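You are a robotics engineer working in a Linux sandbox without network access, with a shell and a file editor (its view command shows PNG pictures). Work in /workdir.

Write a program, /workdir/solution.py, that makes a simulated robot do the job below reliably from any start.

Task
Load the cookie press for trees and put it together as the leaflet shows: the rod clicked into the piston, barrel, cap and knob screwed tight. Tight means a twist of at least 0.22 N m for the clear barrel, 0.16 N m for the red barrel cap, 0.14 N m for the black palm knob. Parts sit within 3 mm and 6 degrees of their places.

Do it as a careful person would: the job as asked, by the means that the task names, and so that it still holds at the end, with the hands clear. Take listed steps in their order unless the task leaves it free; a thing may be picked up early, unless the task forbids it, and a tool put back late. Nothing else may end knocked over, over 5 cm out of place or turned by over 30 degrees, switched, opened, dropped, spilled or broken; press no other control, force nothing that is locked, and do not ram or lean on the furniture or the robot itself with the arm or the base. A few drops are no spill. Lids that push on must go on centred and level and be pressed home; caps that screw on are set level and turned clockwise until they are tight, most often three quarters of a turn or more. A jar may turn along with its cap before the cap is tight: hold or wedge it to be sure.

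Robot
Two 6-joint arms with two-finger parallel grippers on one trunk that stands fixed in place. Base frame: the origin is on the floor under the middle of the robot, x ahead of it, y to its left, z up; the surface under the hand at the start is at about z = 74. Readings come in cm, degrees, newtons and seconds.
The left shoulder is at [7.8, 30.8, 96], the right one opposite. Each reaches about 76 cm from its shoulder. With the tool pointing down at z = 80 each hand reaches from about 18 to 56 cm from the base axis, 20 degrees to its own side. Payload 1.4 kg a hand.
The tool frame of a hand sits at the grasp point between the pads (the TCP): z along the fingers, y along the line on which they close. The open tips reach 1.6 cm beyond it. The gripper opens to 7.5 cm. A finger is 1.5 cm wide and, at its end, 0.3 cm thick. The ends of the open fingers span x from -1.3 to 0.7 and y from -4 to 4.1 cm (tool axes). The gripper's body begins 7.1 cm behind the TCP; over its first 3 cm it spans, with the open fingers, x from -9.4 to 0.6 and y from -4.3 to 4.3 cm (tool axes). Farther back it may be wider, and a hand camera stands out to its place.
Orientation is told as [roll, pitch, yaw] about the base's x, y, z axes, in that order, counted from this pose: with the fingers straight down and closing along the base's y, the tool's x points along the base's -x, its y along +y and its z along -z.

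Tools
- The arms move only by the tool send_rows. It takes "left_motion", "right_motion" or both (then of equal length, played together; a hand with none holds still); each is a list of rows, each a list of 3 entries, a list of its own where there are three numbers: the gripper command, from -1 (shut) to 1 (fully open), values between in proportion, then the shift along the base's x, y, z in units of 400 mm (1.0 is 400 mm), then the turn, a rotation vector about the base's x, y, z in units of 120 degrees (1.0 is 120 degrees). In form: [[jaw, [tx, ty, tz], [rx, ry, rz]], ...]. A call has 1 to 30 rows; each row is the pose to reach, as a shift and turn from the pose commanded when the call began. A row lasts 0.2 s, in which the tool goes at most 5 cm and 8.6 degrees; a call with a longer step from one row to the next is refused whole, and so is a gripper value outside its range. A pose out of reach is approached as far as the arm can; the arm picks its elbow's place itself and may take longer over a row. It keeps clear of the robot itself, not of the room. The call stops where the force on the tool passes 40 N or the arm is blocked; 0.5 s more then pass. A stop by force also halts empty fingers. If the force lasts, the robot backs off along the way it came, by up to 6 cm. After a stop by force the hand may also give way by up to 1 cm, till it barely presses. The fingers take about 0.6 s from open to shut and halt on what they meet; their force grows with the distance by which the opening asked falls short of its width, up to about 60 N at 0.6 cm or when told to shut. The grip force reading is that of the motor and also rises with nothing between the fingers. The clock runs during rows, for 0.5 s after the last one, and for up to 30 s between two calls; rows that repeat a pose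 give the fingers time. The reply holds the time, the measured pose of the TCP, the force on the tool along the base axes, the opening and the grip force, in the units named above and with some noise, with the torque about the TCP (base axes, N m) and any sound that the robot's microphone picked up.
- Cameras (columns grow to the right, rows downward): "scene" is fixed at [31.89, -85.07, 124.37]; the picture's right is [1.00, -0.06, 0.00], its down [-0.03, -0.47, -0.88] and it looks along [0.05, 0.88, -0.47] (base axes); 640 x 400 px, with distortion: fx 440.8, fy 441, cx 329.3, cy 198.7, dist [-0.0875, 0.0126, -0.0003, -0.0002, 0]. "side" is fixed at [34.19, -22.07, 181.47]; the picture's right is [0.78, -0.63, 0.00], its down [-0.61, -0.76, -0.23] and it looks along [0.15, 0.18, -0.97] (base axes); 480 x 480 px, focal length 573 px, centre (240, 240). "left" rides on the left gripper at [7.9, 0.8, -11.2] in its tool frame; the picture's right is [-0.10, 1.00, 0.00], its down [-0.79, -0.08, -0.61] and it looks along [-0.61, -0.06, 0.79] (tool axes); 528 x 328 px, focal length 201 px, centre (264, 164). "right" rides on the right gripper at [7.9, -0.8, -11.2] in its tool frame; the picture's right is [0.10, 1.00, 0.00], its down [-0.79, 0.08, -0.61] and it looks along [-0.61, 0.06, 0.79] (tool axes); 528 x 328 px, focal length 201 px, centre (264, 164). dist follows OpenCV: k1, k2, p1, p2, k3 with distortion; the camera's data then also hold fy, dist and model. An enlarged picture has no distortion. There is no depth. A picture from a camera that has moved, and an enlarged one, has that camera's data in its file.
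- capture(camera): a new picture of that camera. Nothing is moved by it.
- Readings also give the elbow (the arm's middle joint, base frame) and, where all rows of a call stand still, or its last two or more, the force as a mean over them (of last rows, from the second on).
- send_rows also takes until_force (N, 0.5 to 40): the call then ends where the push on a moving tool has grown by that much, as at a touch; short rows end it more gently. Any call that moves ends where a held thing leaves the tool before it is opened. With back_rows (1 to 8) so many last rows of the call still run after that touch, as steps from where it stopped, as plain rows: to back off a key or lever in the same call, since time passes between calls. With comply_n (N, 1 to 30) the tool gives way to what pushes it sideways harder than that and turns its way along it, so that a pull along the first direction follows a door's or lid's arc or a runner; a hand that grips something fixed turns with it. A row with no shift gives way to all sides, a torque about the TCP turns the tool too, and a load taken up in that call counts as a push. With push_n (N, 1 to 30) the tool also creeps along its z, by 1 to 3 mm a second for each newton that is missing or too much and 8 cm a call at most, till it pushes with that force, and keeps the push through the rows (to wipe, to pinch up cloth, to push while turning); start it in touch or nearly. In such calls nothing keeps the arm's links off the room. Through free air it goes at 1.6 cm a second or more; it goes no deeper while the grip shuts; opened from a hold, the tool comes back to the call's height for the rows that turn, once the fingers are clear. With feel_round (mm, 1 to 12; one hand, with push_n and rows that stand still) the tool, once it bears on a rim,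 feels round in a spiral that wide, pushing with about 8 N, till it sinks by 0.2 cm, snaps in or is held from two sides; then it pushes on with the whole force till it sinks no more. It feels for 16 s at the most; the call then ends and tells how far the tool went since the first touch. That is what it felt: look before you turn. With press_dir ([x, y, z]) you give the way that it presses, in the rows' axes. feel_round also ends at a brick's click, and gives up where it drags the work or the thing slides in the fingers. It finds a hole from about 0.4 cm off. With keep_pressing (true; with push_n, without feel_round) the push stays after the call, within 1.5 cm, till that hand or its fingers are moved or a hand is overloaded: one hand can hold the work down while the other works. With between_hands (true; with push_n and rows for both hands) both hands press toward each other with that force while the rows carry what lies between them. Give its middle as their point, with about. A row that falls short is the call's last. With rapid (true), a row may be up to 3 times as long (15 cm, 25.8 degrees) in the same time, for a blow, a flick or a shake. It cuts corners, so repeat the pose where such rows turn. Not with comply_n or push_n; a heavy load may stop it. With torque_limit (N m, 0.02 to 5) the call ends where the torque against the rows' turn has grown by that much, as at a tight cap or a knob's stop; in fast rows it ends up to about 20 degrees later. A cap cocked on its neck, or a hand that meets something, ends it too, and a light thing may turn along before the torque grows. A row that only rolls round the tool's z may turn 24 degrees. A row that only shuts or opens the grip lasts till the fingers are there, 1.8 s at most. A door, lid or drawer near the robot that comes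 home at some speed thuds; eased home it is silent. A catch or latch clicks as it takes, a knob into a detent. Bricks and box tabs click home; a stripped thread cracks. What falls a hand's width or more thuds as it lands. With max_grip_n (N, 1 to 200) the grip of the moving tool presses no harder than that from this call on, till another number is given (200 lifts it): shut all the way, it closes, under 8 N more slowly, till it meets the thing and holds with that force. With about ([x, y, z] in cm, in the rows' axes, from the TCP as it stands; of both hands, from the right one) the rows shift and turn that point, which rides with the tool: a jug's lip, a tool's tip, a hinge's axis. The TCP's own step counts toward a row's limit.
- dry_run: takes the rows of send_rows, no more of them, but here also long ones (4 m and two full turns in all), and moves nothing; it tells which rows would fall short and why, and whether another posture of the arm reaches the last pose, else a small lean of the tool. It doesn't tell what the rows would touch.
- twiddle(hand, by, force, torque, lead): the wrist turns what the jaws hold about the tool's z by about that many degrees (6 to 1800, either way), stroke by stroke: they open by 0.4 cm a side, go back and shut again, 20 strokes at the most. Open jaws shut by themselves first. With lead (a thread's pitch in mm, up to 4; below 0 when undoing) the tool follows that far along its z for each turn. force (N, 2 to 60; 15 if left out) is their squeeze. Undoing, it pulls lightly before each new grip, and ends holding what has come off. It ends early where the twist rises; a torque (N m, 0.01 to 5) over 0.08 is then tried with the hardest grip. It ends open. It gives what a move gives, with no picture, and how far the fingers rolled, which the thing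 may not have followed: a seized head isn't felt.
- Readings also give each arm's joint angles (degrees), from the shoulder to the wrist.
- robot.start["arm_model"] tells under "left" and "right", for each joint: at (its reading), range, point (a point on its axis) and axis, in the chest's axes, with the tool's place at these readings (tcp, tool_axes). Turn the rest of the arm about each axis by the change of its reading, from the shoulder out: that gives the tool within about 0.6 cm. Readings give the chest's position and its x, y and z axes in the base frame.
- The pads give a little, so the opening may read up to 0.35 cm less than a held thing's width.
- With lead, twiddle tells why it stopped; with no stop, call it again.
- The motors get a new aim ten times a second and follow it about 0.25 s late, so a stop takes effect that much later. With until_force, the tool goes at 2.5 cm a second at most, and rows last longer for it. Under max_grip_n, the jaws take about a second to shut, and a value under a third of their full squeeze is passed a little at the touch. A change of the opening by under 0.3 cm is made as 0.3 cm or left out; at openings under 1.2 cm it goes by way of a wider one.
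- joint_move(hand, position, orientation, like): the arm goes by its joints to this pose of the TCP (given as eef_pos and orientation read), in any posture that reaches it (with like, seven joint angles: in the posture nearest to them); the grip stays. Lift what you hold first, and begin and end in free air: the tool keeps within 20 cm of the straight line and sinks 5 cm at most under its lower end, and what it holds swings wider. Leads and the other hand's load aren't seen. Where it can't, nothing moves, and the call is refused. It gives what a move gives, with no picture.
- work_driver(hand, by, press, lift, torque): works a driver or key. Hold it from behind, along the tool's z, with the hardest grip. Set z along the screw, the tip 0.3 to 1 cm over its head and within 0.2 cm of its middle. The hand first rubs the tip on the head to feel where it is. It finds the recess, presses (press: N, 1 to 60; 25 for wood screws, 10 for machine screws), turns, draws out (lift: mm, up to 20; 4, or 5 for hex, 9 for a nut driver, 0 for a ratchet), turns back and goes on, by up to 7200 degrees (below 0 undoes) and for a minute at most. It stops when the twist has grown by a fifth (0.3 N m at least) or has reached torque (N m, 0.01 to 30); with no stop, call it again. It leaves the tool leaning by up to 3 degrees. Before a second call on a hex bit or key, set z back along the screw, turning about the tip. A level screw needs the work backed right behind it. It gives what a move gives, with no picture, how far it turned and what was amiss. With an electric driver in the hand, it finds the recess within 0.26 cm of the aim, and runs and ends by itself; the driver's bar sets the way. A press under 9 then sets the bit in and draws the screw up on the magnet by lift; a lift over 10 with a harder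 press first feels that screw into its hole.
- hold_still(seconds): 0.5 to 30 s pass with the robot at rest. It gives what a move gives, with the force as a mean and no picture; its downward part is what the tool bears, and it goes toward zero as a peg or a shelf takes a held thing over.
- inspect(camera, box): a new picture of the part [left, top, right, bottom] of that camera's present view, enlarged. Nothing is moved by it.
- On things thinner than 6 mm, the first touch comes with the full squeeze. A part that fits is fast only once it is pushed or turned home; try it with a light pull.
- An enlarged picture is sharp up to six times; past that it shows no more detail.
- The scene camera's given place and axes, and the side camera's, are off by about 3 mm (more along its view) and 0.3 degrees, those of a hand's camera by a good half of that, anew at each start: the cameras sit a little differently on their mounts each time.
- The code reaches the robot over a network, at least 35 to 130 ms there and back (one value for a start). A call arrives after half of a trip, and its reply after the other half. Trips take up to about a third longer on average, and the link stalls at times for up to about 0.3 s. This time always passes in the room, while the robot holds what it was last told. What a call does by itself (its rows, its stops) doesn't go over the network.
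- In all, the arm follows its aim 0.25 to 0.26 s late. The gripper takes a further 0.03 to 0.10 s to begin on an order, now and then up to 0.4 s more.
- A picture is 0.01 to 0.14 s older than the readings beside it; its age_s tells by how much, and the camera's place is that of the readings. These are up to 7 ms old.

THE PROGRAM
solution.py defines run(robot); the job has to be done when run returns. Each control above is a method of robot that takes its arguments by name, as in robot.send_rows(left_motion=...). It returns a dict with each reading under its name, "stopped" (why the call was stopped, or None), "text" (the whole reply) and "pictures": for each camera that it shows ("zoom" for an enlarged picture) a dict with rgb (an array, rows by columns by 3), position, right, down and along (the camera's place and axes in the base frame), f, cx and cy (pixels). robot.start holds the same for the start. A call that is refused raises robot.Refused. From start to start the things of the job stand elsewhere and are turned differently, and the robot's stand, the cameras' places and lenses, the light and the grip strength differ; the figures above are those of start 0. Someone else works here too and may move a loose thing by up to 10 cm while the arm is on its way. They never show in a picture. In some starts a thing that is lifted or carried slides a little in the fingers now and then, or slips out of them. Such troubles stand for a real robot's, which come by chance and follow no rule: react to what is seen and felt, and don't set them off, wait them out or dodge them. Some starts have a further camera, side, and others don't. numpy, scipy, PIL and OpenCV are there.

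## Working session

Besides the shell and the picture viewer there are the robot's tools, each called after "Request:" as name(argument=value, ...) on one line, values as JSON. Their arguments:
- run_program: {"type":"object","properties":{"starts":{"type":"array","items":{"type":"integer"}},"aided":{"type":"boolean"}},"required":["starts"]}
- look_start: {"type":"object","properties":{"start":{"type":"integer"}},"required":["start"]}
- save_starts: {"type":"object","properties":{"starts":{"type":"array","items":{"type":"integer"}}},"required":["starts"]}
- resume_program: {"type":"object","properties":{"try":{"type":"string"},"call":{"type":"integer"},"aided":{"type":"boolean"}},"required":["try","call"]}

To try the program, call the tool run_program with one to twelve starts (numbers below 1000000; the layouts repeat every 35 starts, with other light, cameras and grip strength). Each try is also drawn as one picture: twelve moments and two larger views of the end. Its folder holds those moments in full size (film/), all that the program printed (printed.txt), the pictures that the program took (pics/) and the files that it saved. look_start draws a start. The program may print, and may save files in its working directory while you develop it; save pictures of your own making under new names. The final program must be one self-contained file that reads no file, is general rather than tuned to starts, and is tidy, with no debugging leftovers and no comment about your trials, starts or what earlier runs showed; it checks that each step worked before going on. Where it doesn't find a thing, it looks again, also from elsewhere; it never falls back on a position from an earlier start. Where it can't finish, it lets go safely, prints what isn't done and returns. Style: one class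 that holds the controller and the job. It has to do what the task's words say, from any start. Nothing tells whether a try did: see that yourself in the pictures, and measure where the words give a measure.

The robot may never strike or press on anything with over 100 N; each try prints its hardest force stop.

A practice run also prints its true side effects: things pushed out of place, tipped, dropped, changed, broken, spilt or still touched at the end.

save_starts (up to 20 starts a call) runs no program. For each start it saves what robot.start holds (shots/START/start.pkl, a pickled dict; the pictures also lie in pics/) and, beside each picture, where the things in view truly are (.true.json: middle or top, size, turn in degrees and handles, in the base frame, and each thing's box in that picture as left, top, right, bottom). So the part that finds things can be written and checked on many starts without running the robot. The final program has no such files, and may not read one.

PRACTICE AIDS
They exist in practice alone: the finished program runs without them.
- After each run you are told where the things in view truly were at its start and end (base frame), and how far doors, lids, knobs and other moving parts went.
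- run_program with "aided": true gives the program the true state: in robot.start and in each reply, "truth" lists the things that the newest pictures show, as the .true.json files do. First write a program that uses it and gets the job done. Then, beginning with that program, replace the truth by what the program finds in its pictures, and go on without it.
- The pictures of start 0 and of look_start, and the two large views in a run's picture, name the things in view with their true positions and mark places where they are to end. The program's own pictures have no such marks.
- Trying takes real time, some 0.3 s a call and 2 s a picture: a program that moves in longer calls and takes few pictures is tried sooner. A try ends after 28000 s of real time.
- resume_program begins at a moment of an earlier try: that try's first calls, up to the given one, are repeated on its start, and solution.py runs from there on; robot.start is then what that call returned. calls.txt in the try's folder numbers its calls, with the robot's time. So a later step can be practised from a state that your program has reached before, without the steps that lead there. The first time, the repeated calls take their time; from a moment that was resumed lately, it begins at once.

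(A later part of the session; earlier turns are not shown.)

```bash
cd /workdir && cat src/p7_job.py
```

```text
    # ---- fitting parts together

    def on_axis(self, guide, height):
        p, R = self.pose(guide)
        return p + height * R[:, 2]

    def height(self, name, guide):
        """How high a part's foot is along its guide."""
        p, R = self.pose(guide)
        return (self.pose(name)[0] - p) @ R[:, 2]

    def lowest_foot(self, hand, fit):
        """How low the held part can go before the fingers meet the rim."""
        if fit.rim is None:
            return fit.seat
        p, R = self.frames[self.arms[hand].held].pose
        spheres = hand_spheres(fit.width + 0.8)
        return max(fit.seat, fit.rim + 0.15 - ((spheres[:, :3] - p) @ R[:, 2] - spheres[:, 3]).min())

    def check_fit(self, hand, guide):
        """Measures the held part and its guide; the clear barrel needs a second point of view."""
        self.check_load(hand)
        self.check(hand, guide)
        for name in ("barrel", "ring") if self.arms[hand].held == "barrel" else ():
            self.look("scene", name)

    def line_up(self, hand, fit):
        """Holds the part just above its entry, in line with its guide."""
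        for rise, tolerance in ((0.9, 0.25), (0.5, 0.15), (0.45, 0.08)):
            self.settle(hand, self.holding(hand, self.on_axis(fit.guide, fit.entry + rise)), tolerance)
            if tolerance > 0.1:
                self.check_fit(hand, fit.guide)

    def sink(self, hand, fit, depth):
        """Lowers the held part along its guide to this height. False if it catches on the way."""
        arm = self.arms[hand]
        for _ in range(25):
            height = self.height(arm.held, fit.guide)
            if height < depth + (0.25 if arm.force[2] > 4 else 0.12):
                return True
            if arm.force[2] > 4 and not self.wiggle(hand, fit, max(height - 0.35, depth + 0.25)):
                return self.height(arm.held, fit.guide) < depth + 0.4
            goal = max(depth, self.height(arm.held, fit.guide) - 1.5)
            self.glide(hand, self.holding(hand, self.on_axis(fit.guide, goal)), 0.5)
        return False

    def wiggle(self, hand, fit, depth):
        """Feels round in a spiral under a light push. True if the part has dropped to this height."""
        arm = self.arms[hand]
        self.relax(hand)
        start, share = self.pose(hand), np.linspace(0, 1, 40)
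        self.push(hand, 4)
        for inner, outer in ((0, 0.3), (0.3, 0.5), (0.5, 0.7)):
            offsets = np.interp(share, [0, 0.1, 0.9, 1], [0, inner, outer, 0])[:, None] * heading(14 * share)
            path = joint_readings(arm, start[0] + offsets, np.tile(start[1], (len(share), 1, 1)))[0]
            self.follow(hand, pressing(arm, path, -4 * UP), 0.3)
            if self.height(arm.held, fit.guide) < depth:
                break
        dropped = self.height(arm.held, fit.guide) < depth
        self.relax(hand)
        return dropped

    def insert(self, name):
        """Fetches a part and lowers it into its place, or as far as the fingers allow."""
        fit = FITS[name]
        self.scan("scene")
        self.find("ring")
        depth = fit.seat if fit.rim is None else max(fit.seat, fit.rim - SHAPES[name].height + 1)
        goal = ((self.on_axis(fit.guide, depth), np.eye(3)), fit.entry + 2.5 - depth,
                [part for part in self.stack("ring") if part != "rod"])
        hand = self.fetch(name, goal)
        self.bring(hand, *goal)
        self.check(hand, fit.guide)
        self.look("scene", name)
        for _ in range(3):
            self.line_up(hand, fit)
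            depth = self.lowest_foot(hand, fit)
            if depth > fit.entry:
                self.settle(hand, self.holding(hand, self.on_axis(fit.guide, depth)), 0.075, 0.3)
            if depth > fit.entry or self.sink(hand, fit, depth):
                return hand
            self.glide(hand, self.holding(hand, self.on_axis(fit.guide, fit.entry + 1.5)), 1)
        raise Trouble(f"the {name} does not go in")

    def join(self, name, base, height, play):
        """From now on a part sits on the base, at this height and within so much play."""
        self.add(name, base, (height * UP, np.eye(3)), [play, play, 0.1, play / 6, play / 6, 0])

    def drop_in(self, name, play):
        """Puts in a part that needs no force, and sees that it has come to rest at its seat."""
        fit = FITS[name]
        hand = self.insert(name)
        self.let_go(hand, 0.8)
        self.join(name, fit.guide, fit.seat, play)
        self.loosen(name, [0, 0, 0.25, 0.04, 0.04, 0])
        self.retreat(hand)
        self.check(hand, fit.guide)
        self.confirm_seat(hand, name, fit.guide, fit.seat)

    def confirm_seat(self, hand, name, base, seat):
        seen = any([self.look(hand, name), self.look("scene", name)])
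        lean = angle_between(self.pose(name)[1][:, 2], self.pose(base)[1][:, 2])
        if not seen or abs(self.height(name, base) - seat) > 0.3 or lean > 5 * DEG:
            self.forget(name)
            raise Trouble(f"the {name} does not sit in its place")

    def click_rod(self):
        hand = self.insert("rod")
        for force in (13, 17, 21, 24):
            if not self.push(hand, force) or "snap" in str(self.reading.get("heard")):
                break
        clicked = "snap" in str(self.reading.get("heard"))
        self.relax(hand)
        if not clicked:
            raise Trouble("the rod does not click into the piston")
        self.let_go(hand, 2)
        self.join("rod", "piston", FITS["rod"].seat, 0.02)
        self.loosen("piston", [0.06, 0.06, 0.02, 0.005, 0.005, 0])
        self.retreat(hand)
        self.check(hand, "rod", "barrel")

    # ---- screwing

    def wind(self, hand, name, angle, push, pace=3.0):
        """Turns the hand about a part's axis, pressing down meanwhile."""
        arm, centre, start = self.arms[hand], self.pose(name)[0], self.pose(hand)
        p, R = spun((centre, np.eye(3)), shifted(start, -centre),
                    np.linspace(0, angle, 2 + int(abs(angle) / (4 * DEG))))
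        path = pressing(arm, joint_readings(arm, p, R)[0], -push * UP)
        self.follow(hand, np.vstack([np.linspace(arm.aim, path[0], 6), path]), pace)

    def facing(self, hand, name):
        """A frame at an upright part's foot, from which the spins of this hand are counted."""
        p = self.pose(name)[0]
        out = p - self.arms[hand].foot
        return p, turn(np.arctan2(out[1], out[0]) * UP)

    def spin(self, hand, name):
        across = self.pose(hand)[1][:, 1] @ self.facing(hand, name)[1]
        return np.arctan2(-across[0], across[1])

    def grips(self, hand, name, spins, rise=0.0):
        """The tool's poses for screwing a part at these spins."""
        return spun(shifted(self.facing(hand, name), rise * UP), THREADS[name].grip, spins)

    def grip(self, hand, name, spin, rise=0.0):
        return tuple(part[0] for part in self.grips(hand, name, [spin], rise))

    def headroom(self, name):
        """How far a hand that screws a part has to rise to be clear of the stack."""
        top = max(self.on_axis(part, SHAPES[part].height)[2] for part in self.stack(name))
        return top + TIP + 1.5 - compose(self.pose(name), THREADS[name].grip)[0][2]

    def turning_plans(self, hand, name):
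        """Ways for this hand to screw a part: its arc of spins, the door through which it comes
        and goes, and how the other hand steadies the base meanwhile."""
        screw, arm, helper = THREADS[name], self.arms[hand], other_hand(hand)
        free, doors = (self.merits(hand, self.facing(hand, name), screw.grip, FULL_OPENING, rise,
                                   self.stack(name)) for rise in (0, self.headroom(name)))
        options = [] if screw.steadying else [(0, np.inf, None)]
        turning = arm_spheres(arm, joint_readings(arm, *self.grips(hand, name, SPINS))[0],
                              hand_spheres(FITS[name].width + 2))
        pose, opening = self.facing(helper, screw.base), FITS[screw.base].width + 3
        for hold in screw.steadying:
            merit = np.minimum(*(self.merits(helper, pose, invert(shifted(hold, back * UP)), opening, 0,
                                             self.stack(name)) for back in (0, 5)))
            angles = joint_readings(self.arms[helper], *spun(pose, invert(hold), SPINS))[0]
            for k in np.flatnonzero(merit > -np.inf):
                spheres = arm_spheres(self.arms[helper], angles[k:k + 1], hand_spheres(opening))
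                options.append((merit[k], gaps_to(spheres, *turning), (hold, SPINS[k], opening)))
        for merit, gaps, steadying in options:
            plan = widest_arc((free > -np.inf) & (gaps > 1), doors)
            if plan:
                plan.merit = merit + 1.5 * plan.merit + self.in_grip(hand, name, plan.arc)
                plan.hand, plan.steadying = hand, steadying
                yield plan

    def in_grip(self, hand, name, arc):
        """Whether the hand is round the part already, as it has to be for screwing."""
        spin, (p, R) = self.spin(hand, name), self.pose(hand)
        goal = self.grip(hand, name, spin)
        return (arc[0] - 4 * DEG < spin < arc[1] + 4 * DEG and np.linalg.norm(p - goal[0]) < 2
                and angle_between(R[:, 2], goal[1][:, 2]) < 8 * DEG)

    def come_round(self, hand, name, door):
        """Brings the open hand down round a part that is to be screwed."""
        self.set_jaw(hand, FITS[name].width + 2)
        self.travel(hand, self.grip(hand, name, door, self.headroom(name) + 0.5))
        self.check(hand, name)
        self.settle(hand, self.grip(hand, name, door, self.headroom(name) - 0.5), 0.3)
        self.glide(hand, self.grip(hand, name, door, 0.8))

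    def swivel(self, hand, name, spin):
        """Lets go of a part that is being screwed on, and turns the open hand round it to this spin."""
        arm = self.arms[hand]
        self.let_go(hand, FITS[name].width + 2 - arm.opening)
        self.loosen(self.root(name), [0.3, 0.3, 0.02, 0, 0, 0])
        self.check(hand, name)
        path = joint_readings(arm, *self.grips(hand, name, np.linspace(self.spin(hand, name), spin, 40)))[0]
        if not self.follow(hand, np.vstack([arm.angles, path]), 3):
            raise Trouble(f"the {hand} hand can't turn round the {name}")

    def regrip(self, hand, name, spin):
        self.swivel(hand, name, spin)
        self.check(hand, name, THREADS[name].base)
        self.settle(hand, self.grip(hand, name, spin), 0.15)
        self.clasp(hand, FITS[name].width, 60)

    def steady(self, helper, name, hold, spin, opening):
        """The helping hand comes in from the side and grips the part."""
        def goal(back):
            p, R = self.facing(helper, name)
            return compose((p, R @ turn(spin * UP)), invert(shifted(hold, back * UP)))

        self.set_jaw(helper, opening)
        self.travel(helper, goal(5))
        self.check(helper, *self.stack(name))
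        self.glide(helper, goal(2.5))
        self.check(helper, *self.stack(name))
        self.glide(helper, goal(0), 1)
        self.settle(helper, goal(0), 0.1)
        self.clasp(helper, FITS[name].width, 60)

    def tighten(self, hand, name, arc):
        """Turns a part on in short steps till what is under it slips: the steadied base in the
        other hand's fingers, or the stack on the table under a hard push. True if it is tight."""
        screw, twists, tight = THREADS[name], [], 0
        pushes = (4,) if screw.steadying else (18, 27, 33)
        for push in pushes:
            self.push(hand, push)
        while self.spin(hand, name) - arc[0] > 10 * DEG and len(twists) < 9 and tight < 2:
            self.wind(hand, name, -12 * DEG, pushes[-1], 1.0)
            twists.append(self.arms[hand].torque[2])
            tight += len(twists) > 2 and np.median(twists[-3:]) > screw.twist
        return tight > 0

    def mind_ends(self):
        """The barrel's ends look alike, but only the lower one takes the ring's thread."""
        if self.height("barrel", "ring") < THREADS["barrel"].seat + 0.25:
            frame = self.frames["barrel"]
            if frame.parent == "ring":
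                self.attach("barrel", None)
            frame.pose = upended(SHAPES["barrel"], frame.pose)
            self.loosen("barrel", [0.05] * 3 + [0] * 3)
            self.barrel_top = -UP
            raise Trouble("the barrel is the wrong way up")

    def set_on_thread(self, name):
        screw, hand = THREADS[name], self.insert(name)
        self.push(hand, 6)
        if name == "barrel":
            self.relax(hand)
            self.check_fit(hand, "ring")
            self.mind_ends()
        self.let_go(hand, 2)
        self.join(name, screw.base, screw.seat + screw.pitch * screw.turns, 0.05)
        self.loosen(name, [0, 0, 0.2, 0, 0, 0])
        self.turns_left[name] = screw.turns

    def screw_down(self, hand, name, arc):
        """Turns a part stroke by stroke until it is tight."""
        screw = THREADS[name]
        for _ in range(int(self.turns_left[name] * 2 * np.pi / np.ptp(arc)) + 6):
            left = self.turns_left[name] * 2 * np.pi
            stroke = min(np.ptp(arc), left if left > 0.3 else 100 * DEG)
            first = arc.mean() + stroke / 2
            self.regrip(hand, name, first)
            if name == "barrel" and self.turns_left[name] > screw.turns - 0.7:
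                self.mind_ends()
            if left > 0.3:
                self.wind(hand, name, -stroke, 4 if screw.steadying else 10)
            elif self.tighten(hand, name, arc):
                return
            self.turns_left[name] = max(left - first + self.spin(hand, name), 0) / 2 / np.pi
            p, R = self.frames[name].pose
            fall = (left / 2 / np.pi - self.turns_left[name]) * screw.pitch
            self.frames[name].pose = p - fall * UP, R
            self.loosen(name, [0, 0, 0.1, 0, 0, 0])
        raise Trouble(f"the {name} does not get tight")

    def screw_on(self, name):
        """Sets a part on its thread, screws it tight and sees that it has come down to its seat."""
        screw = THREADS[name]
        self.find("ring")
        if self.root(name) == "ring" and missed([self.look(camera, name) for camera in HANDS + ("scene",)]):
            self.forget(name)
        if self.root(name) != "ring":
            self.set_on_thread(name)
        plan = best(plan for hand in HANDS for plan in self.turning_plans(hand, name))
        if not plan:
            raise Trouble(f"no hand has room to turn the {name}")
        hand, helper = plan.hand, other_hand(plan.hand)
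        self.retreat(helper)
        self.park(helper)
        if plan.steadying:
            self.retreat(hand)
            self.park(hand)
            self.steady(helper, screw.base, *plan.steadying)
        if not self.in_grip(hand, name, plan.arc):
            self.retreat(hand)
            self.come_round(hand, name, plan.door)
        self.screw_down(hand, name, plan.arc)
        self.swivel(hand, name, plan.door)
        self.retreat(hand)
        if plan.steadying:
            self.let_go(helper, 2.5)
            self.retreat(helper)
        self.loosen("ring", [0.5, 0.5, 0, 0, 0, 0])
        self.check(hand, *self.stack(name)[::-1])
        self.confirm_seat(hand, name, screw.base, screw.seat)

    # ---- the job

    def survey(self):
        for camera in self.vantages(LOOKOUTS[:2]):
            self.scan(camera)
        self.find("leaflet")

    def place_ring(self):
        """Stands the foot ring where both hands can work on it."""
        self.find("ring")
        spots = self.free_spots("ring", 1)
        if not spots:
            raise Trouble("there is no room to work on the table")
        if self.root("ring") in HANDS or np.linalg.norm(self.pose("ring")[0] - spots[0]) > 1.5:
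            site = spots[0], np.eye(3)
            self.set_down(self.fetch("ring", (site, 3, [])), site)

    def recover(self):
        """Gets the hands clear after a step has gone wrong."""
        for hand, arm in self.arms.items():
            self.relax(hand)
        for hand, arm in self.arms.items():
            if not arm.held:
                self.let_go(hand, 2.5)
                self.retreat(hand)
        for hand, arm in self.arms.items():
            if arm.held:
                self.retreat(hand)

    def attempt(self, title, step, *arguments):
        """Tries a step a few times. True once it has worked."""
        for count in range(8):
            try:
                if count:
                    self.recover()
                step(*arguments)
                return True
            except (Trouble, self.robot.Refused, np.linalg.LinAlgError) as trouble:
                print(f"Trouble with '{title}': {trouble}")
        return False

    def steps(self):
        return [("look over the table", self.survey),
                ("stand the foot ring up", self.place_ring),
                ("lay the tree disc into the ring", self.drop_in, "disc", 0.05),
                ("screw the barrel tight", self.screw_on, "barrel"),
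                ("load the dough", self.drop_in, "dough", 0.15),
                ("put the piston in", self.drop_in, "piston", 0.07),
                ("click the rod into the piston", self.click_rod),
                ("screw the cap tight", self.screw_on, "cap"),
                ("slide the collar on", self.drop_in, "collar", 0.03),
                ("screw the knob tight", self.screw_on, "knob")]

    def work(self):
        left = self.steps()
        while left and self.attempt(*left[0]):
            left.pop(0)
        self.attempt("clear the hands", self.stand_back)
        print("Not done: " + "; ".join(step[0] for step in left) if left else "The cookie press is ready.")

    def stand_back(self):
        """Puts down whatever is still held and takes both hands away from the work."""
        self.recover()
        for hand, arm in self.arms.items():
            if arm.held:
                for spot in self.free_spots(arm.held, 1):
                    self.set_down(hand, (spot, np.eye(3)))
            self.park(hand)


def run(robot):
    CookiePress(robot).work()
```

```bash
cd /workdir && cat src/p5a_route.py src/p5b_find.py src/p3_space.py
```

```text
    # ---- keeping clear

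    def carried(self, hand, opening=None):
        """The spheres of a gripper and of what it holds, in the tool's frame."""
        back = invert(self.pose(hand))
        load = [body_spheres(SHAPES[name], compose(back, self.pose(name))) for name in self.stack(hand)]
        return np.vstack([hand_spheres(self.arms[hand].opening if opening is None else opening)] + load)

    def clearance(self, hand, path, carried, ignore=()):
        """The least gap that the arm leaves to its surroundings at each of these joint readings."""
        centres, radii = arm_spheres(self.arms[hand], path, carried)
        gaps = np.minimum(2 * (centres[..., 2] - radii - TABLE_Z), 6)
        solids = [bulk(SHAPES[name], self.pose(name)) for name in self.parts()
                  if name not in ignore and self.root(name) != hand]
        for solid in solids + [TORSO]:
            reach = np.linalg.norm(solid.half) + 5 + radii
            near = np.square(centres - solid.centre).sum(-1) < reach ** 2
            gaps[near] = np.minimum(gaps[near], distance(solid, centres[near]) - radii[near.nonzero()[1]])
        other = other_hand(hand)
        if other in ignore:
            return gaps.min(1)
        spheres = arm_spheres(self.arms[other], self.arms[other].angles[None],
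                              hand_spheres(self.arms[other].opening))
        return np.minimum(gaps.min(1), gaps_to(spheres, centres, radii))

    def leeway(self, hand, angles, spare):
        """How far joint readings stay from the ends of their ranges and of the reach, in degrees."""
        low, high = self.arms[hand].limits.T
        return np.minimum(np.minimum(angles - low, high - angles).min(-1) / DEG, 6 * (spare - 0.4))

    def route(self, hand, goal):
        """The joint readings on a short way to the goal that keeps well clear of everything."""
        arm, start = self.arms[hand], self.pose(hand)
        low, high = arm.limits.T + [[3 * DEG], [-3 * DEG]]
        low[2] = 15 * DEG
        carried, end = self.carried(hand), self.line(hand, goal, goal, 1)[0]
        best = None
        for lift, inward in ((None, 0), (0, 0), (4, 0), (8, 0), (13, 0), (19, 0), (6, 8), (13, 8),
                             (20, 8), (13, 16), (24, 16)):
            stops = [arm.angles, end]
            if lift is not None:
                height = max(start[0][2], goal[0][2]) + lift
                tops = [shifted(pose, (height - pose[0][2]) * UP
                                + inward * unit((arm.foot - pose[0]) * [1, 1, 0]))
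                        for pose in (start, goal)]
                over = np.vstack([self.line(hand, start, tops[0], 4)[1:],
                                  self.line(hand, tops[1], goal, 4)[:-1]])
                stops[1:1] = np.clip(over, low, high)
            path = np.vstack([np.linspace(a, b, int(abs(b - a).max() / (2.5 * DEG)) + 1, endpoint=False)
                              for a, b in zip(stops, stops[1:])] + [end])
            gaps = self.clearance(hand, path, carried)
            gone = np.r_[0, np.cumsum(np.linalg.norm(np.diff(linkage(arm, path).p, axis=0), axis=1))]
            wanted = np.minimum(np.minimum(gaps[0] + gone / 4, gaps[-1] + (gone[-1] - gone) / 4), 3)
            lack = np.maximum(wanted - gaps, 0).max()
            cost = gone[-1] + 40 * lack + 1000 * (gaps.min() < min(0.5, gaps[0] - 0.1, gaps[-1] - 0.1))
            if best is None or cost < best[0]:
                best = cost, path
            if lack < 0.05:
                break
        if best[0] > 1000:
            raise Trouble(f"the {hand} arm finds no free way")
        return best[1]

    def travel(self, hand, goal):
        pace = 3.5 if self.arms[hand].held else 4.7
        if not self.follow(hand, self.route(hand, goal), pace):
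            raise Trouble(f"the {hand} arm was stopped on its way")

    def park(self, hand):
        """Takes an idle hand out of the way, to its own side."""
        home = station(hand, *HOME)
        if np.linalg.norm(self.pose(hand)[0] - home[0]) > 4:
            self.travel(hand, home)

    def retreat(self, hand):
        """Backs a hand away from whatever is round its fingers."""
        p, R = self.pose(hand)
        if R[2, 2] > -0.6 and not self.arms[hand].held and self.gap_at(p) < 1 and p[2] > TABLE_Z + 5:
            return self.shift(hand, -7 * R[:, 2])
        spheres = self.carried(hand)
        lowest = p[2] + (spheres[:, :3] @ R[2] - spheres[:, 3]).min()
        near = [bulk(SHAPES[name], self.pose(name)) for name in self.parts()
                if self.root(name) != hand and not SHAPES[name].flat]
        tops = [solid.centre[2] + solid.half[0] * np.hypot(*solid.axes[:2, 2]) + solid.half[1] * abs(solid.axes[2, 2])
                for solid in near if np.linalg.norm((solid.centre - p)[:2]) < 6]
        rise = max(tops + [TABLE_Z + 2]) + 2 - lowest
        return rise < 0.5 or self.shift(hand, rise * UP)

    # ---- finding things

    def gap_at(self, points, ignore=()):
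        """How far each point is from the nearest thing."""
        return np.min([distance(bulk(SHAPES[name], self.pose(name)), points)
                       for name in self.parts() if name not in ignore] + [distance(TORSO, points)], 0)

    def suppose(self, view, name, centre, R, slack):
        """Tracks a thing or its stack afresh, as showing in the picture where this place of its
        middle would. The slack tells how far it may be from resting level there."""
        shape, root = SHAPES[name], self.root(name)
        pose = centre - R[:, 2] * shape.height / 2, R
        if root != name:
            pose = compose(pose, compose(invert(self.pose(name)), self.pose(root)))
        self.add(root, None, pose, [6, 6, 0.03 + slack, 0.004 + slack / 4, 0.004 + slack / 4, 0.1])
        across = along(centre - view.pose[0])[:, :2].T
        rows = across @ (lever(R[:, 2] * shape.height / 2) @ self.relation(name, view.camera))[:3]
        self.correct(rows, np.zeros(2), np.eye(2) * (1 if shape.flat else 0.4) ** 2)

    def rating(self, view, name, guess):
        """How well a guess at a thing's place fits a picture."""
        self.suppose(view, name, *guess)
        fit = self.fit(view, name)
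        self.forget(self.root(name))
        return 0 if fit is None or fit.match < 0.35 else fit.support - fit.surprise / 200 - 0.08 * guess[2]

    def hints(self, name):
        """Where other things suggest that the middle of this one is, and how it is turned."""
        known = self.parts()
        if name == "rod" and "holder" in known:
            return [(self.on_axis("holder", 6.1), np.eye(3))]
        if name == "rack" and "disc" in known:
            centre = self.pose("disc")[0] * [1, 1, 0]
            ends = [self.pose(end)[0] - centre for end in ("star", "heart") if end in known]
            return [(centre + (TABLE_Z + 0.3) * UP, turn(np.arctan2(y, x) * UP)) for x, y, _ in ends]
        return []

    def seek(self, view, name):
        """Searches a picture for a thing whose place is unknown, and takes a closer look."""
        shape, eye = SHAPES[name], self.pose(view.camera)[0]

        def usable(centres):
            return ~self.hidden(eye, centres, name) & (self.gap_at(centres) > shape.half.min() / 2)

        view.pose = self.pose(view.camera)
        if self.root(name) == name:
            guesses = sightings(view, shape, rests(name, name in self.fallen), usable) + self.hints(name)
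        else:
            height = self.height(name, self.root(name)) + shape.height / 2
            guesses = sightings(view, shape, [(height, np.eye(3))], usable)
        ratings = [self.rating(view, name, (*guess, 0)) for guess in guesses]
        for k in np.argsort(ratings)[:-3:-1]:
            if ratings[k] < 0.3:
                break
            centre, R = guesses[k]
            self.suppose(view, name, centre, R, 0.5)
            close = self.close_up(view.camera.split()[0], name) or view
            variants = [(centre, R, 0), (centre, R, 1)][:2 - shape.flat]
            scores = [self.rating(close, name, variant) for variant in variants]
            if max(scores) > 0.55:
                self.suppose(view, name, *variants[np.argmax(scores)])
                if self.measure(close, name):
                    return
                self.forget(self.root(name))

    def scan(self, camera):
        """Measures the things in a camera's view, and seeks those whose places are unknown."""
        view = self.snap(camera)
        roots = [name for name in self.parts() if self.root(name) == name != "rack"]
        for root in roots:
            self.loosen(root, [0.03, 0.03, 0, 0, 0, 0])
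        fits = {name: self.fit(view, name) for root in roots for name in self.stack(root)}
        clearest = sorted(filter(fits.get, fits), key=lambda name: -fits[name].support * fits[name].share)
        seen = {name: self.measure(view, name) for name in clearest}
        gone = {root: self.pose(root) for root in roots
                if missed([seen.get(name) for name in self.stack(root)])
                and missed([self.look(camera, name) for name in self.stack(root)])}
        for root in gone:
            self.forget(root)
        for name in SHAPES:
            if name not in self.parts():
                self.seek(view, name)
        for root in gone.keys() - self.parts():
            self.add(root, None, gone[root], [0.2, 0.2, 0.05, 0.01, 0.01, 0.02])
        if camera in HANDS and list(seen.values()).count(True) > 1:
            view.pose = self.pose(view.camera)
            self.table |= framed(view, GRID) & tinted(sample(view.colours, project(view, GRID)), "table")

    def vantages(self, lookouts):
        """Moves the hands from one lookout to the next, and yields each camera as it is ready."""
        for hand in HANDS:
            self.park(hand)
        yield "scene"
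        for hand in HANDS:
            for lookout in lookouts:
                goal = station(hand, *lookout)
                if self.clearance(hand, joint_readings(self.arms[hand], *goal)[0][None], self.carried(hand)) > 2:
                    self.travel(hand, goal)
                    yield hand
            self.park(hand)

    def find(self, name):
        """Looks for a thing until its place is known: from where the cameras are, then from elsewhere."""
        if name in self.parts():
            return
        for cameras in (HANDS + ("scene",), self.vantages(LOOKOUTS), self.vantages(LOOKOUTS[::-1])):
            for camera in cameras:
                self.scan(camera)
                if name in self.parts():
                    return
            self.fallen.add(name)
        raise Trouble(f"the {name} is nowhere to be seen")

    def free_spots(self, name, count):
        """Some places on the table, the best first, with room to set a part down and take it again."""
        rest = self.stack(name)
        own = np.min([distance(bulk(SHAPES[part], self.pose(part)), GRID) for part in rest], 0) < 2
        inland = ndimage.distance_transform_edt(ndimage.binary_closing(self.table | own, np.ones((2, 2))))
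        room = np.minimum(self.gap_at(GRID + UP, rest), self.gap_at(GRID + 7 * UP, rest) - 2)
        near, far = np.sort([np.linalg.norm((GRID - arm.foot)[..., :2], axis=2)
                             for arm in self.arms.values()], 0)
        stretch = np.maximum(near - 37, 0) + np.maximum(far - 43, 0) + far / 10
        merit = np.minimum(room, 9) + np.minimum(inland, 7) - 0.7 * stretch
        merit[(inland < SHAPES[name].radius + 1.5) | (room < SHAPES[name].radius + 1.5)] = -np.inf
        spots = []
        while len(spots) < count and merit.max() > -np.inf:
            spots.append(GRID.reshape(-1, 3)[merit.argmax()])
            merit[np.linalg.norm(GRID - spots[-1], axis=2) < 5] = -np.inf
        return spots

# ---------------------------------------------------------------- room to move

def hand_spheres(opening):
    """Spheres (x, y, z, radius) that fill the gripper, in the tool's frame."""
    spheres = [(x, y, -8.3, 1.3) for x in (-8.2, -5.6, -3.2, -0.6) for y in (-4, -2, 0, 2, 4)]
    spheres += [(x, y, -6.3, 0.9) for x in (-8.5, -0.2) for y in (-2.4, -1.2, 0, 1.2, 2.4)]
    spheres += [(-4.4, 0, z, 3.3) for z in (-11.5, -14, -16.6, -19)]
    spheres += [(x, 0, -12, 1) for x in (0, 2, 4, 6)] + [(8.9, y, -12.3, 1.8) for y in (-0.8, 0.8)]
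    for z in (1.45, 0.8, 0, -1, -2, -3, -4, -5, -6.5):
        back = np.interp(z, [-5, -4, -2, 0, TIP], [-9.5, -6.8, -3.8, -2, -0.5])
        r = np.interp(z, [-5, TIP], [1.1, 0.15])
        for x in np.linspace(back + r, 0.7 - r, int(2 - back / 1.4)):
            spheres += [(x, side * (opening / 2 + r), z, r) for side in (1, -1)]
    return np.array(spheres)


def body_spheres(shape, pose):
    """Small spheres all round a body."""
    rim = (shape.radius - 0.3) * heading(np.arange(10) * np.pi / 5)
    heights = np.linspace(0.15, shape.height - 0.15, int(2 + shape.height / 2))
    points = (rim + heights[:, None, None] * UP).reshape(-1, 3)
    return np.c_[points @ pose[1].T + pose[0], np.full(len(points), 0.3)]


def arm_spheres(arm, angles, carried):
    """Centres and radii of the spheres on the tool and along the links, for many joint readings."""
    chain = linkage(arm, angles + joint_errors(arm, angles)[0])
    _, shoulder, elbow, knuckle, wrist, _ = np.moveaxis(chain.points, -2, 0)
    links = [a + share * (b - a) for a, b, count in ((elbow, knuckle, 6), (elbow, shoulder, 2))
             for share in np.linspace(0.4 if count == 2 else 0, 0.6 if count == 2 else 1, count)]
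    links += [wrist + 6.5 * chain.axes[:, 4]]
    centres = np.concatenate([chain.p[:, None] + carried[:, :3] @ chain.R.transpose(0, 2, 1),
                              np.stack(links, 1)], 1)
    centres = (centres - arm.foot) @ turn(arm.error[21:]).T + arm.foot + arm.error[18:21]
    return centres, np.r_[carried[:, 3], [4.3] * len(links)]


def gaps_to(spheres, centres, radii):
    """The least gap between the spheres of an arm that stands and each of many sets of spheres."""
    apart, nearest = cKDTree(spheres[0][0]).query(centres, distance_upper_bound=14)
    return (apart - np.r_[spheres[1], 0][nearest] - radii).min(1)


def box(centre, axes, half):
    return Record(centre=np.array(centre, float), axes=axes, half=np.array(half, float))


def bulk(shape, pose):
    return box(middle(shape, pose), pose[1], shape.half)


def distance(solid, points):
    """Signed distance from a box, or from a cylinder if it has only two half sizes."""
    local = abs((points - solid.centre) @ solid.axes)
    if len(solid.half) == 2:
        local = np.stack([np.hypot(local[..., 0], local[..., 1]), local[..., 2]], -1)
    over = local - solid.half
    return np.sqrt((np.maximum(over, 0) ** 2).sum(-1)) + np.minimum(over.max(-1), 0)


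TORSO = box([0, 0, 45], np.eye(3), [13.5, 40, 47.5])
TORSO_BLOCK = slab((0, -13.5, 13.5, -40, 40), (92.5, -13.5, 13.5, -40, 40))


def other_hand(hand):
    return HANDS[1 - HANDS.index(hand)]


def station(hand, x, y, z, yaw, tilt):
    """A tool pose, given for the left hand with its angles in degrees, and mirrored for the right."""
    side = 1 if hand == "left" else -1
    return np.array([x, side * y, z], float), turn(side * yaw * DEG * UP) @ turn([0, -tilt * DEG, 0]) @ TOOL_DOWN


HOME = (26, 38, 106, 10, 20)
LOOKOUTS = [(27, 26, 100, -10, 0), (36, 24, 106, -15, 30), (36, 10, 104, -20, 16), (42, 36, 100, 10, 12)]


def gripped(height, depth, tilt):
    """A part's pose in the tool's frame. Its axis at this height lies so deep beyond the TCP, and
    the tool leans from straight down that axis by the tilt, in degrees, camera side down."""
    R = TOOL_DOWN @ turn([0, tilt * DEG, 0])
    return depth * UP - height * R[:, 2], R


def holds(height, depth, *tilts):
    return [gripped(height, depth, tilt) for tilt in tilts]


def spun(pose, grip, angles):
    """Tool poses for a grip, given in a part's frame, turned by these angles about its axis."""
    spins = pose[1] @ turn(np.outer(angles, UP))
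    return pose[0] + spins @ grip[0], spins @ grip[1]


SPINS = np.arange(-180, 180, 7.5) * DEG


def best(plans):
    return max((plan for plan in plans if plan.merit > -np.inf), key=lambda plan: plan.merit, default=None)


def widest_arc(free, doors):
    """The widest unbroken run of free spins that has a door, which is a spin with a merit."""
    labels = ndimage.label(free)[0]
    runs = [labels == label for label in set(labels[free & (doors > -np.inf)])]
    return best(Record(merit=np.ptp(SPINS[run]), arc=SPINS[run][[0, -1]], door=SPINS[run][doors[run].argmax()])
                for run in runs if np.ptp(SPINS[run]) > 40 * DEG)


# ---------------------------------------------------------------- what goes where

def fitting(guide, entry, seat, width, squeeze, good, spare=(), rim=None, two_way=False):
    """A part goes in along the axis of its guide, meets it with its foot at the entry height and
    comes to rest at the seat. It is so wide where it is held. With the good holds it can be
    fitted, with the spare ones only moved; the fingers have to stay above the rim."""
    return Record(guide=guide, entry=entry, seat=seat, width=width, squeeze=squeeze, good=good,
                  spare=good + list(spare), rim=rim, two_way=two_way)


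FITS = {
    "ring": fitting(None, 0, 0, 5.9, 30, holds(1.8, 0.6, 0, 15, 30, -15), holds(2.2, 0.6, 42)),
    "disc": fitting("ring", 2.6, 1.2, 5.0, 20, holds(0.15, 1.4, 0) + holds(0.15, 1.1, 15, 30),
                    holds(0.15, 1.0, 42), rim=2.6, two_way=True),
    "barrel": fitting("ring", 2.6, 2.1, 5.05, 35, holds(7.5, 0.3, 60, 45, 70),
                      holds(7.5, 0.3, -45, -60) + holds(5, 0.3, 90) + holds(2.5, 0.3, 120, 135, -120),
                      two_way=True),
    "dough": fitting("barrel", 10, 0, 4.1, 3, holds(6.2, 1.6, 0, 15) + holds(6.6, 1, 30, 45, -45),
                     holds(3.8, 0.5, 60, 90, -60, -90), rim=10, two_way=True),
    "piston": fitting("barrel", 10, 7.6, 1.9, 25, holds(1, 1.6, 0) + holds(1.3, 1.3, 15, 30),
                      holds(1.6, 1.1, 42), rim=9.4),
    "rod": fitting("piston", 2.2, 0.8, 1.1, 60, holds(8, 0.5, 0, 15, 30, -20),
                   holds(8, 0.5, 45, 60, -45)),
    "cap": fitting("rod", 11, 1.0, 5.9, 40, holds(0.55, 1.5, -13), holds(0.9, 1.1, 0, 15, 30, 42)),
    "collar": fitting("rod", 11, 2.5, 2.1, 20, holds(1.2, 1.4, 0, -15) + holds(1.4, 1.2, 15, 30),
                      holds(1.5, 1, 42), rim=5.4, two_way=True),
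    "knob": fitting("rod", 11, 10.5, 4.05, 40, holds(1.9, 0.8, 15, 0, 30), holds(1.9, 0.7, 42)),
}


def thread(base, seat, pitch, turns, hold, twist, steadying=()):
    """A part screws down to the seat on its base, and is tight when the wrist feels this twist,
    in N m. The other hand steadies the base with one of the holds given; without any, a hard push
    keeps the stack from turning on the table."""
    return Record(base=base, seat=seat, pitch=pitch, turns=turns, grip=invert(hold), twist=twist,
                  steadying=steadying)


THREADS = {
    "barrel": thread("ring", 1.5, 0.2, 3, gripped(9, 0, 0), 0.24),
    "cap": thread("barrel", 8.8, 0.2, 3, gripped(0.55, 1.5, -13), 0.22),
    "knob": thread("rod", 9.82, 0.13, 5.8, gripped(1.9, 0.8, 15), 0.19, holds(7, 0.9, -72, -65, -80)),
}
```

```bash
cd /workdir && cat src/p1_head.py; cat lg ev
```

```text
"""Loads the cookie press for trees and puts it together as its leaflet shows.

Lengths are in cm and angles in radians unless a name says otherwise. A pose is a pair (p, R).
Every part is a body of revolution, with p in the middle of its foot and R[:, 2] along its axis.
One Kalman filter holds the poses of the parts and the errors of arms and cameras. It is fed by
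fitting the parts' outlines to pictures, and all motion is planned in its corrected frame.
"""
from types import SimpleNamespace as Record

import cv2
import numpy as np
from scipy import ndimage
from scipy.spatial import ConvexHull, cKDTree
from scipy.spatial.transform import Rotation

DEG = np.pi / 180
UP = np.array([0.0, 0.0, 1.0])
TOOL_DOWN = np.diag([-1.0, 1.0, -1.0])
HANDS = ("left", "right")
TABLE_Z = 74.0
FULL_OPENING = 7.5
TIP = 1.6  # how far the fingertips reach beyond the TCP


class Trouble(Exception):
    """A step did not work out."""


# ---------------------------------------------------------------- geometry

def unit(v):
    v = np.asarray(v, float)
    return v / np.maximum(np.linalg.norm(v, axis=-1, keepdims=True), 1e-12)


def dot(a, b):
    return (a * b).sum(-1)


def wrap(angle):
    return (angle + np.pi) % (2 * np.pi) - np.pi


def turn(vector):
    return Rotation.from_rotvec(vector).as_matrix()


def turn_vector(R):
    return Rotation.from_matrix(R).as_rotvec()


def skew(v):
    return np.array([[0, -v[2], v[1]], [v[2], 0, -v[0]], [-v[1], v[0], 0]])


def swing(a, b):
    """The smallest rotation that takes direction a to direction b."""
    axis = np.cross(a, b)
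    return turn(unit(axis) * np.arctan2(np.linalg.norm(axis), a @ b))


def angle_between(a, b):
    return np.arctan2(np.linalg.norm(np.cross(a, b)), a @ b)


def heading(angle):
    return np.stack([np.cos(angle), np.sin(angle), np.zeros_like(angle)], -1)


def along(axis):
    """Some frame whose z lies along the axis."""
    z = unit(axis)
    x = unit(np.cross([0, 1, 0] if abs(z[1]) < 0.9 else [1, 0, 0], z))
    return np.stack([x, np.cross(z, x), z], 1)


def compose(a, b):
    return a[0] + a[1] @ b[0], a[1] @ b[1]


def invert(a):
    return -a[1].T @ a[0], a[1].T


def blend(a, b, share):
    return a[0] + share * (b[0] - a[0]), turn(share * turn_vector(b[1] @ a[1].T)) @ a[1]


def shifted(pose, shift):
    return pose[0] + shift, pose[1]


def turned(pose, centre, R):
    return centre + R @ (pose[0] - centre), R @ pose[1]


def lever(arm):
    """Maps the small motion (shift, turn) of a frame to that of a point at the end of the arm."""
    M = np.eye(6)
    M[:3, 3:] = -skew(arm)
    return M


def both(R):
    return np.kron(np.eye(2), R)


# ---------------------------------------------------------------- the gripper

def slab(*sections):
    """Face planes of the convex block through the sections (z, x from, x to, y from, y to)."""
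    corners = [(x, y, z) for z, x0, x1, y0, y1 in sections for x in (x0, x1) for y in (y0, y1)]
    return np.unique(ConvexHull(corners).equations.round(6), axis=0)


FINGER = slab((1.75, -0.8, 0.9, -0.12, 0.45), (-5, -9.4, 1, -0.12, 2.3), (-7.1, -9.4, 1, -0.12, 2.3))
PALM = slab((-6.8, -9.6, 0.8, -5.5, 5.5), (-10, -9.6, 0.8, -5.5, 5.5))
WRIST = slab((-10, -7.6, -1.2, -3.2, 3.2), (-28, -9, 0, -4.5, 4.5))


def pierced(block, points, eye):
    """Which lines from the points to the eye pass through the convex block."""
    start = points @ block[:, :3].T + block[:, 3]
    slope = (eye @ block[:, :3].T + block[:, 3]) - start
    meet = -start / np.where(abs(slope) < 1e-9, 1e-9, slope)
    enter = np.where(slope < 0, meet, 0).max(1)
    leave = np.where(slope >= 0, meet, 1).min(1)
    return np.maximum(enter, 0) < np.minimum(leave, 1)


# ---------------------------------------------------------------- the things on the table

def solid(profile, rims, sides, tint):
    """A body of revolution. The profile lists (radius, height) round its cross section; rims
    are the corners that show as circles, sides the segments that show as outlines."""
    profile = np.array(profile, float)
    radius, height = profile.max(0)
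    cells = np.zeros((int(height / 0.02) + 3, int(radius / 0.02) + 3), np.uint8)
    cv2.fillPoly(cells, [np.round(profile / 0.02 + [0, 1]).astype(np.int32)], 1)
    if tint == "clear":
        cells[55:-55] = 0  # only the threads at its ends hide what is behind them
    return Record(flat=False, profile=profile, rims=rims, sides=sides, tint=tint, radius=radius,
                  height=height, half=np.array([radius, height / 2]),
                  girth=2 * np.pi * profile[rims, 0].sum() + 2 * height,
                  cells=cv2.erode(cells, np.ones((5, 5), np.uint8)) > 0)


def board(length, width, height, tint):
    x, y = length / 2, width / 2
    return Record(flat=True, tint=tint, height=height, half=np.array([x, y, height / 2]),
                  girth=2 * (length + width), block=slab((0, -x, x, -y, y), (height, -x, x, -y, y)),
                  corners=np.array([(x, y, height), (-x, y, height), (-x, -y, height), (x, -y, height)]))


DISC = [(0, 0), (2.45, 0), (2.535, 0.11), (2.53, 0.3), (0, 0.3)]
SHAPES = {
    "leaflet": board(42.1, 30.25, 0.3, "white"),
    "coaster": solid([(0, 0), (4.1, 0), (4.183, 0.2), (4.2, 0.52), (4.1, 0.7), (0, 0.7)],
                     [2, 3], [], "white"),
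    "cap": solid([(2.6, 0), (2.97, 0), (3, 1.2), (2.9, 1.6), (0.646, 2.1), (0.646, 1.3),
                  (2.6, 1.3)], [1, 2, 3, 4], [1], "red"),
    "disc": solid(DISC, [2, 3], [], "green"),
    "star": solid(DISC, [2, 3], [], "yellow"),
    "heart": solid(DISC, [2, 3], [], "pink"),
    "rack": board(25, 6, 0.6, "wood"),
    "dough": solid([(0, 0), (1.85, 0), (2.1, 0.25), (2.1, 7.35), (1.85, 7.6), (0, 7.6)],
                   [1, 2, 3, 4], [2], "tan"),
    "holder": solid([(0, 0), (2.4, 0), (2.4, 3), (0.7, 3), (0.7, 0.6), (0, 0.6)],
                    [1, 2], [1], "wood"),
    "piston": solid([(0, 0), (2.15, 0), (2.23, 0.14), (2.23, 0.74), (2.15, 0.8), (1, 0.8),
                     (1, 2.2), (0.75, 2.2), (0.622, 2.08), (0.622, 0.8), (0, 0.8)],
                    [2, 3, 6, 8], [2, 5], "white"),
    "collar": solid([(0.635, 0), (1.105, 0), (1.105, 2.4), (0.75, 2.4), (0.635, 2.3)],
                    [1, 2, 4], [1], "orange"),
    "knob": solid([(0, 0), (1.174, 0), (1.993, 1.32), (2.062, 1.98), (1.797, 2.617), (0, 2.9)],
                  [1, 2, 4], [1, 2, 3], "black"),
    "ring": solid([(2.126, 0), (2.9, 0), (2.9, 1.2), (2.97, 1.2), (2.97, 2.6), (2.7, 2.6),
                   (2.6, 2.45), (2.6, 1.2), (2.126, 1.2)], [4, 5, 8], [], "steel"),
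    "barrel": solid([(2.35, 0), (2.57, 0), (2.57, 10), (2.35, 10)], [1, 2], [1], "clear"),
    "rod": solid([(0, 0), (0.6, 0), (0.6, 9.85), (0.395, 9.85), (0.395, 10.9), (0.3, 11), (0, 11)],
                 [1, 2, 4], [1, 3], "steel"),
}


def middle(shape, pose):
    return pose[0] + pose[1][:, 2] * shape.height / 2


def upended(shape, pose):
    """The same body in the same place, with its foot and its top changed over."""
    return pose[0] + pose[1][:, 2] * shape.height, pose[1] * [1, -1, -1]


def within(shape, points):
    """Which points, given in the frame of a body of revolution, lie inside it."""
    row = np.clip((points[..., 2] / 0.02 + 1.5).astype(int), 0, shape.cells.shape[0] - 1)
    column = (np.hypot(points[..., 0], points[..., 1]) / 0.02 + 0.5).astype(int)
    return shape.cells[row, np.minimum(column, shape.cells.shape[1] - 1)]


def blocked(shape, points, eye):
    """Which points the thing hides from the eye, all in the thing's frame."""
    if shape.flat:
        return pierced(shape.block, points + 0.3 * unit(eye - points), eye)
    rays, reach = unit(eye - points), np.linalg.norm(shape.half)
    centre = shape.height / 2 * UP - points
    nearest = dot(centre, rays)
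    near = np.flatnonzero((dot(centre, centre) - nearest ** 2 < reach ** 2) & (nearest > -reach))
    depth = nearest[near, None] + np.arange(-reach, reach, 0.1)
    inside = within(shape, points[near, None] + depth[..., None] * rays[near, None])
    hidden = np.zeros(len(points), bool)
    hidden[near] = (inside & (depth > 0.1)).any(1)
    return hidden


def stretch(start, end, step):
    """Points along a straight edge and their tangents."""
    count = max(1, int(np.linalg.norm(end - start) / step))
    shares = (np.arange(count)[:, None] + 0.5) / count
    return start + shares * (end - start), np.tile(unit(end - start), (count, 1))


def outline(shape, eye, step):
    """Points on the edges that the thing shows to the eye and their tangents, in its frame."""
    if shape.flat:
        edges = [stretch(a, b, step) for a, b in zip(shape.corners, np.roll(shape.corners, 1, 0))]
        return [np.vstack(part) for part in zip(*edges)]
    edges = []
    for radius, height in shape.profile[shape.rims]:
        a = np.linspace(0, 2 * np.pi, max(12, int(2 * np.pi * radius / step)), endpoint=False)
        edges.append((radius * heading(a) + height * UP, heading(a + np.pi / 2)))
    for k in shape.sides:
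        (r0, z0), (r1, z1) = shape.profile[k:k + 2]
        cosine = (r0 + (r1 - r0) * (eye[2] - z0) / (z1 - z0)) / max(np.hypot(*eye[:2]), 1e-6)
        for sign in (1, -1) if abs(cosine) < 1 else ():
            out = heading(np.arctan2(eye[1], eye[0]) + sign * np.arccos(cosine))
            edges.append(stretch(r0 * out + z0 * UP, r1 * out + z1 * UP, step))
    points, tangents = (np.vstack(part) for part in zip(*edges))
    seen = ~blocked(shape, points, eye) | (shape.tint == "clear")
    return points[seen], tangents[seen]


# ---------------------------------------------------------------- the arms' kinematics

def arm_geometry(model, chest):
    """Link lengths and joint limits, for joint angles as solve_joints counts them."""
    used = [0, 1, 3, 4, 5, 6]
    point, axis = np.array(model["point"])[used] + chest, np.array(model["axis"])[used]
    tcp, axes = np.array(model["tcp"]) + chest, turn(turn_vector(np.array(model["tool_axes"]).T))
    wrist = point[5] + axis[5] * ((point[4] - point[5]) @ axis[5])
    arm = Record(foot=np.r_[point[0, :2], point[1, 2]], tcp=axes.T @ (tcp - wrist),
                 shoulder=np.linalg.norm((point[1] - point[0])[:2]),
                 upper=np.linalg.norm(point[2] - point[1]),
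                 fore=np.linalg.norm(point[3] - point[2]),
                 drop=np.linalg.norm(wrist - point[3]))
    angles = solve_joints(arm, tcp, axes)[0]
    sign = np.sign(dot(linkage(arm, angles).axes, axis))
    ends = (np.array(model["range"])[used] - np.array(model["at"])[used, None]) * DEG
    arm.limits = np.sort(angles[:, None] + sign[:, None] * ends, axis=1)
    return arm


def solve_joints(arm, p, R):
    """Joint angles for one or many tool poses, and the reach that is left over."""
    z = R[..., 2]
    wrist = p - R @ arm.tcp - arm.foot
    azimuth = np.arctan2(wrist[..., 1], wrist[..., 0])
    out, hinge = heading(azimuth), heading(azimuth + np.pi / 2)
    side_axis = unit(np.cross(z, hinge))
    drop = np.cross(hinge, side_axis)
    span = wrist - arm.drop * drop - arm.shoulder * out
    length = np.linalg.norm(span, axis=-1)
    cosine = (length ** 2 - arm.upper ** 2 - arm.fore ** 2) / (2 * arm.upper * arm.fore)
    elbow = np.arccos(np.clip(cosine, -1, 1))
    shoulder = (np.arctan2(dot(span, out), span[..., 2])
                - np.arctan2(arm.fore * np.sin(elbow), arm.upper + arm.fore * np.cos(elbow)))
    pitch = wrap(np.arctan2(dot(drop, out), drop[..., 2]) - shoulder - elbow)
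    side = np.arctan2(dot(z, np.cross(side_axis, drop)), dot(z, drop))
    roll = np.arctan2(dot(R[..., 1], side_axis), dot(R[..., 1], np.cross(side_axis, z)))
    return np.stack([azimuth, shoulder, elbow, pitch, side, roll], -1), arm.upper + arm.fore - length


def linkage(arm, angles):
    """The tool pose, and each joint's axis and a point on it, for one or many sets of angles."""
    a = [angles[..., k, None] for k in range(6)]
    out, hinge = heading(angles[..., 0]), heading(angles[..., 0] + np.pi / 2)

    def link(angle):
        return np.sin(angle) * out + np.cos(angle) * UP

    foot = arm.foot + 0 * out
    shoulder = foot + arm.shoulder * out
    elbow = shoulder + arm.upper * link(a[1])
    knuckle = elbow + arm.fore * link(a[1] + a[2])
    drop = link(a[1] + a[2] + a[3])
    wrist = knuckle + arm.drop * drop
    side_axis = np.cross(drop, hinge)
    z = np.cos(a[4]) * drop + np.sin(a[4]) * np.cross(side_axis, drop)
    y = np.cos(a[5]) * np.cross(side_axis, z) + np.sin(a[5]) * side_axis
    R = np.stack([np.cross(y, z), y, z], -1)
    return Record(p=wrist + R @ arm.tcp, R=R,
                  axes=np.stack([UP + 0 * out, hinge, hinge, hinge, side_axis, z], -2),
                  points=np.stack([foot, shoulder, elbow, knuckle, wrist, wrist], -2))


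def weight_torques(chain):
    """Roughly what the arm's own weight puts on each joint, in N m."""
    _, shoulder, elbow, knuckle, wrist, _ = np.moveaxis(chain.points, -2, 0)
    loads = [(1, 12, (shoulder + elbow) / 2), (2, 10, (elbow + knuckle) / 2),
             (3, 5, wrist), (5, 8, wrist + 4.6 * chain.R[..., 2])]
    return sum(dot(np.cross(at[..., None, :] - chain.points, -UP), chain.axes)
               * (np.arange(6) <= last) * newtons / 100 for last, newtons, at in loads)


# An arm's errors: offset, sag per N m and play of each joint, then shift and turn of its foot.
PLAY = np.array([0.1, 0.1, 0.15, 0.25, 0.25, 0.3]) * DEG
ARM_SPREAD = np.r_[np.array([0.8, 0.8, 0.8, 3, 3, 3]) * DEG,
                   np.array([0, 0.05, 0.08, 0.4, 0.6, 0.1]) * DEG,
                   PLAY, [0.5] * 3, [0.25 * DEG] * 3]
ARM_TYPICAL = np.r_[np.zeros(6), np.array([0, 0.07, 0.1, 0.8, 1.3, 0]) * DEG, np.zeros(12)]


def joint_errors(arm, angles):
    torques = weight_torques(linkage(arm, angles))
    return arm.error[:6] + arm.error[6:12] * torques + arm.error[12:18], torques


def true_tool(arm, angles):
    """Where the tool truly is at these joint readings, and how the arm's errors move it."""
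    errors, torques = joint_errors(arm, angles)
    chain = linkage(arm, angles + errors)
    pose = shifted(turned((chain.p, chain.R), arm.foot, turn(arm.error[21:])), arm.error[18:21])
    joints = np.vstack([np.cross(chain.axes, chain.p - chain.points).T, chain.axes.T])
    return pose, np.hstack([joints, joints * torques, joints, lever(chain.p - arm.foot)])


def joint_readings(arm, p, R):
    """What the joints read when the tool truly is at one or many poses, and the spare reach."""
    back = turn(-arm.error[21:])
    true, spare = solve_joints(arm, (p - arm.error[18:21] - arm.foot) @ back.T + arm.foot, back @ R)
    return true - joint_errors(arm, true - joint_errors(arm, true)[0])[0], spare


GIVE = np.array([0.72, 0.79, 0.82, 6.5, 7, 5.7]) * DEG  # how far each joint yields per N m


def pressing(arm, angles, force, torque=np.zeros(3)):
    """The joint readings to ask for so that the tool, held up at these, exerts a force and a torque."""
    chain = linkage(arm, angles)
    return angles + GIVE * (np.cross(chain.axes, chain.p[..., None, :] - chain.points) @ force / 100
                            + chain.axes @ torque)


def within_reach(arm, p, R):
    """Joint readings for many tool poses, with the tool leant outwards where the wrist needs that."""
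    for _ in range(15):
        angles = joint_readings(arm, p, R)[0]
        excess = np.clip(angles[:, 3:4] - arm.limits[3, 1] + 2 * DEG, 0, 10 * DEG)
        if not excess.any():
            break
        R = turn(-0.3 * excess * heading(angles[:, 0] + np.pi / 2)) @ R
    return angles

#!/bin/bash
grep -v " none " $1/log.txt | sed -e 's/ d\[[^]]*\] r\[[^]]*\]//' -e 's/ 0\.[0-9]*s$//' -e 's/the force on the tool changed by as much as was/FORCE/' | cut -c1-${3:-190} | tail -n +${2:-1}
#!/bin/bash
# events of runs: ./ev 025
for d in /workdir/runs/$1_*; do echo "== $(basename $d)"; grep -E "^(TROUBLE|CRASH|END|FORGET|REFUSED|STEP${2:-XX})" $d/log.txt | cut -c1-${3:-170} | uniq | head -${4:-14}; done
```

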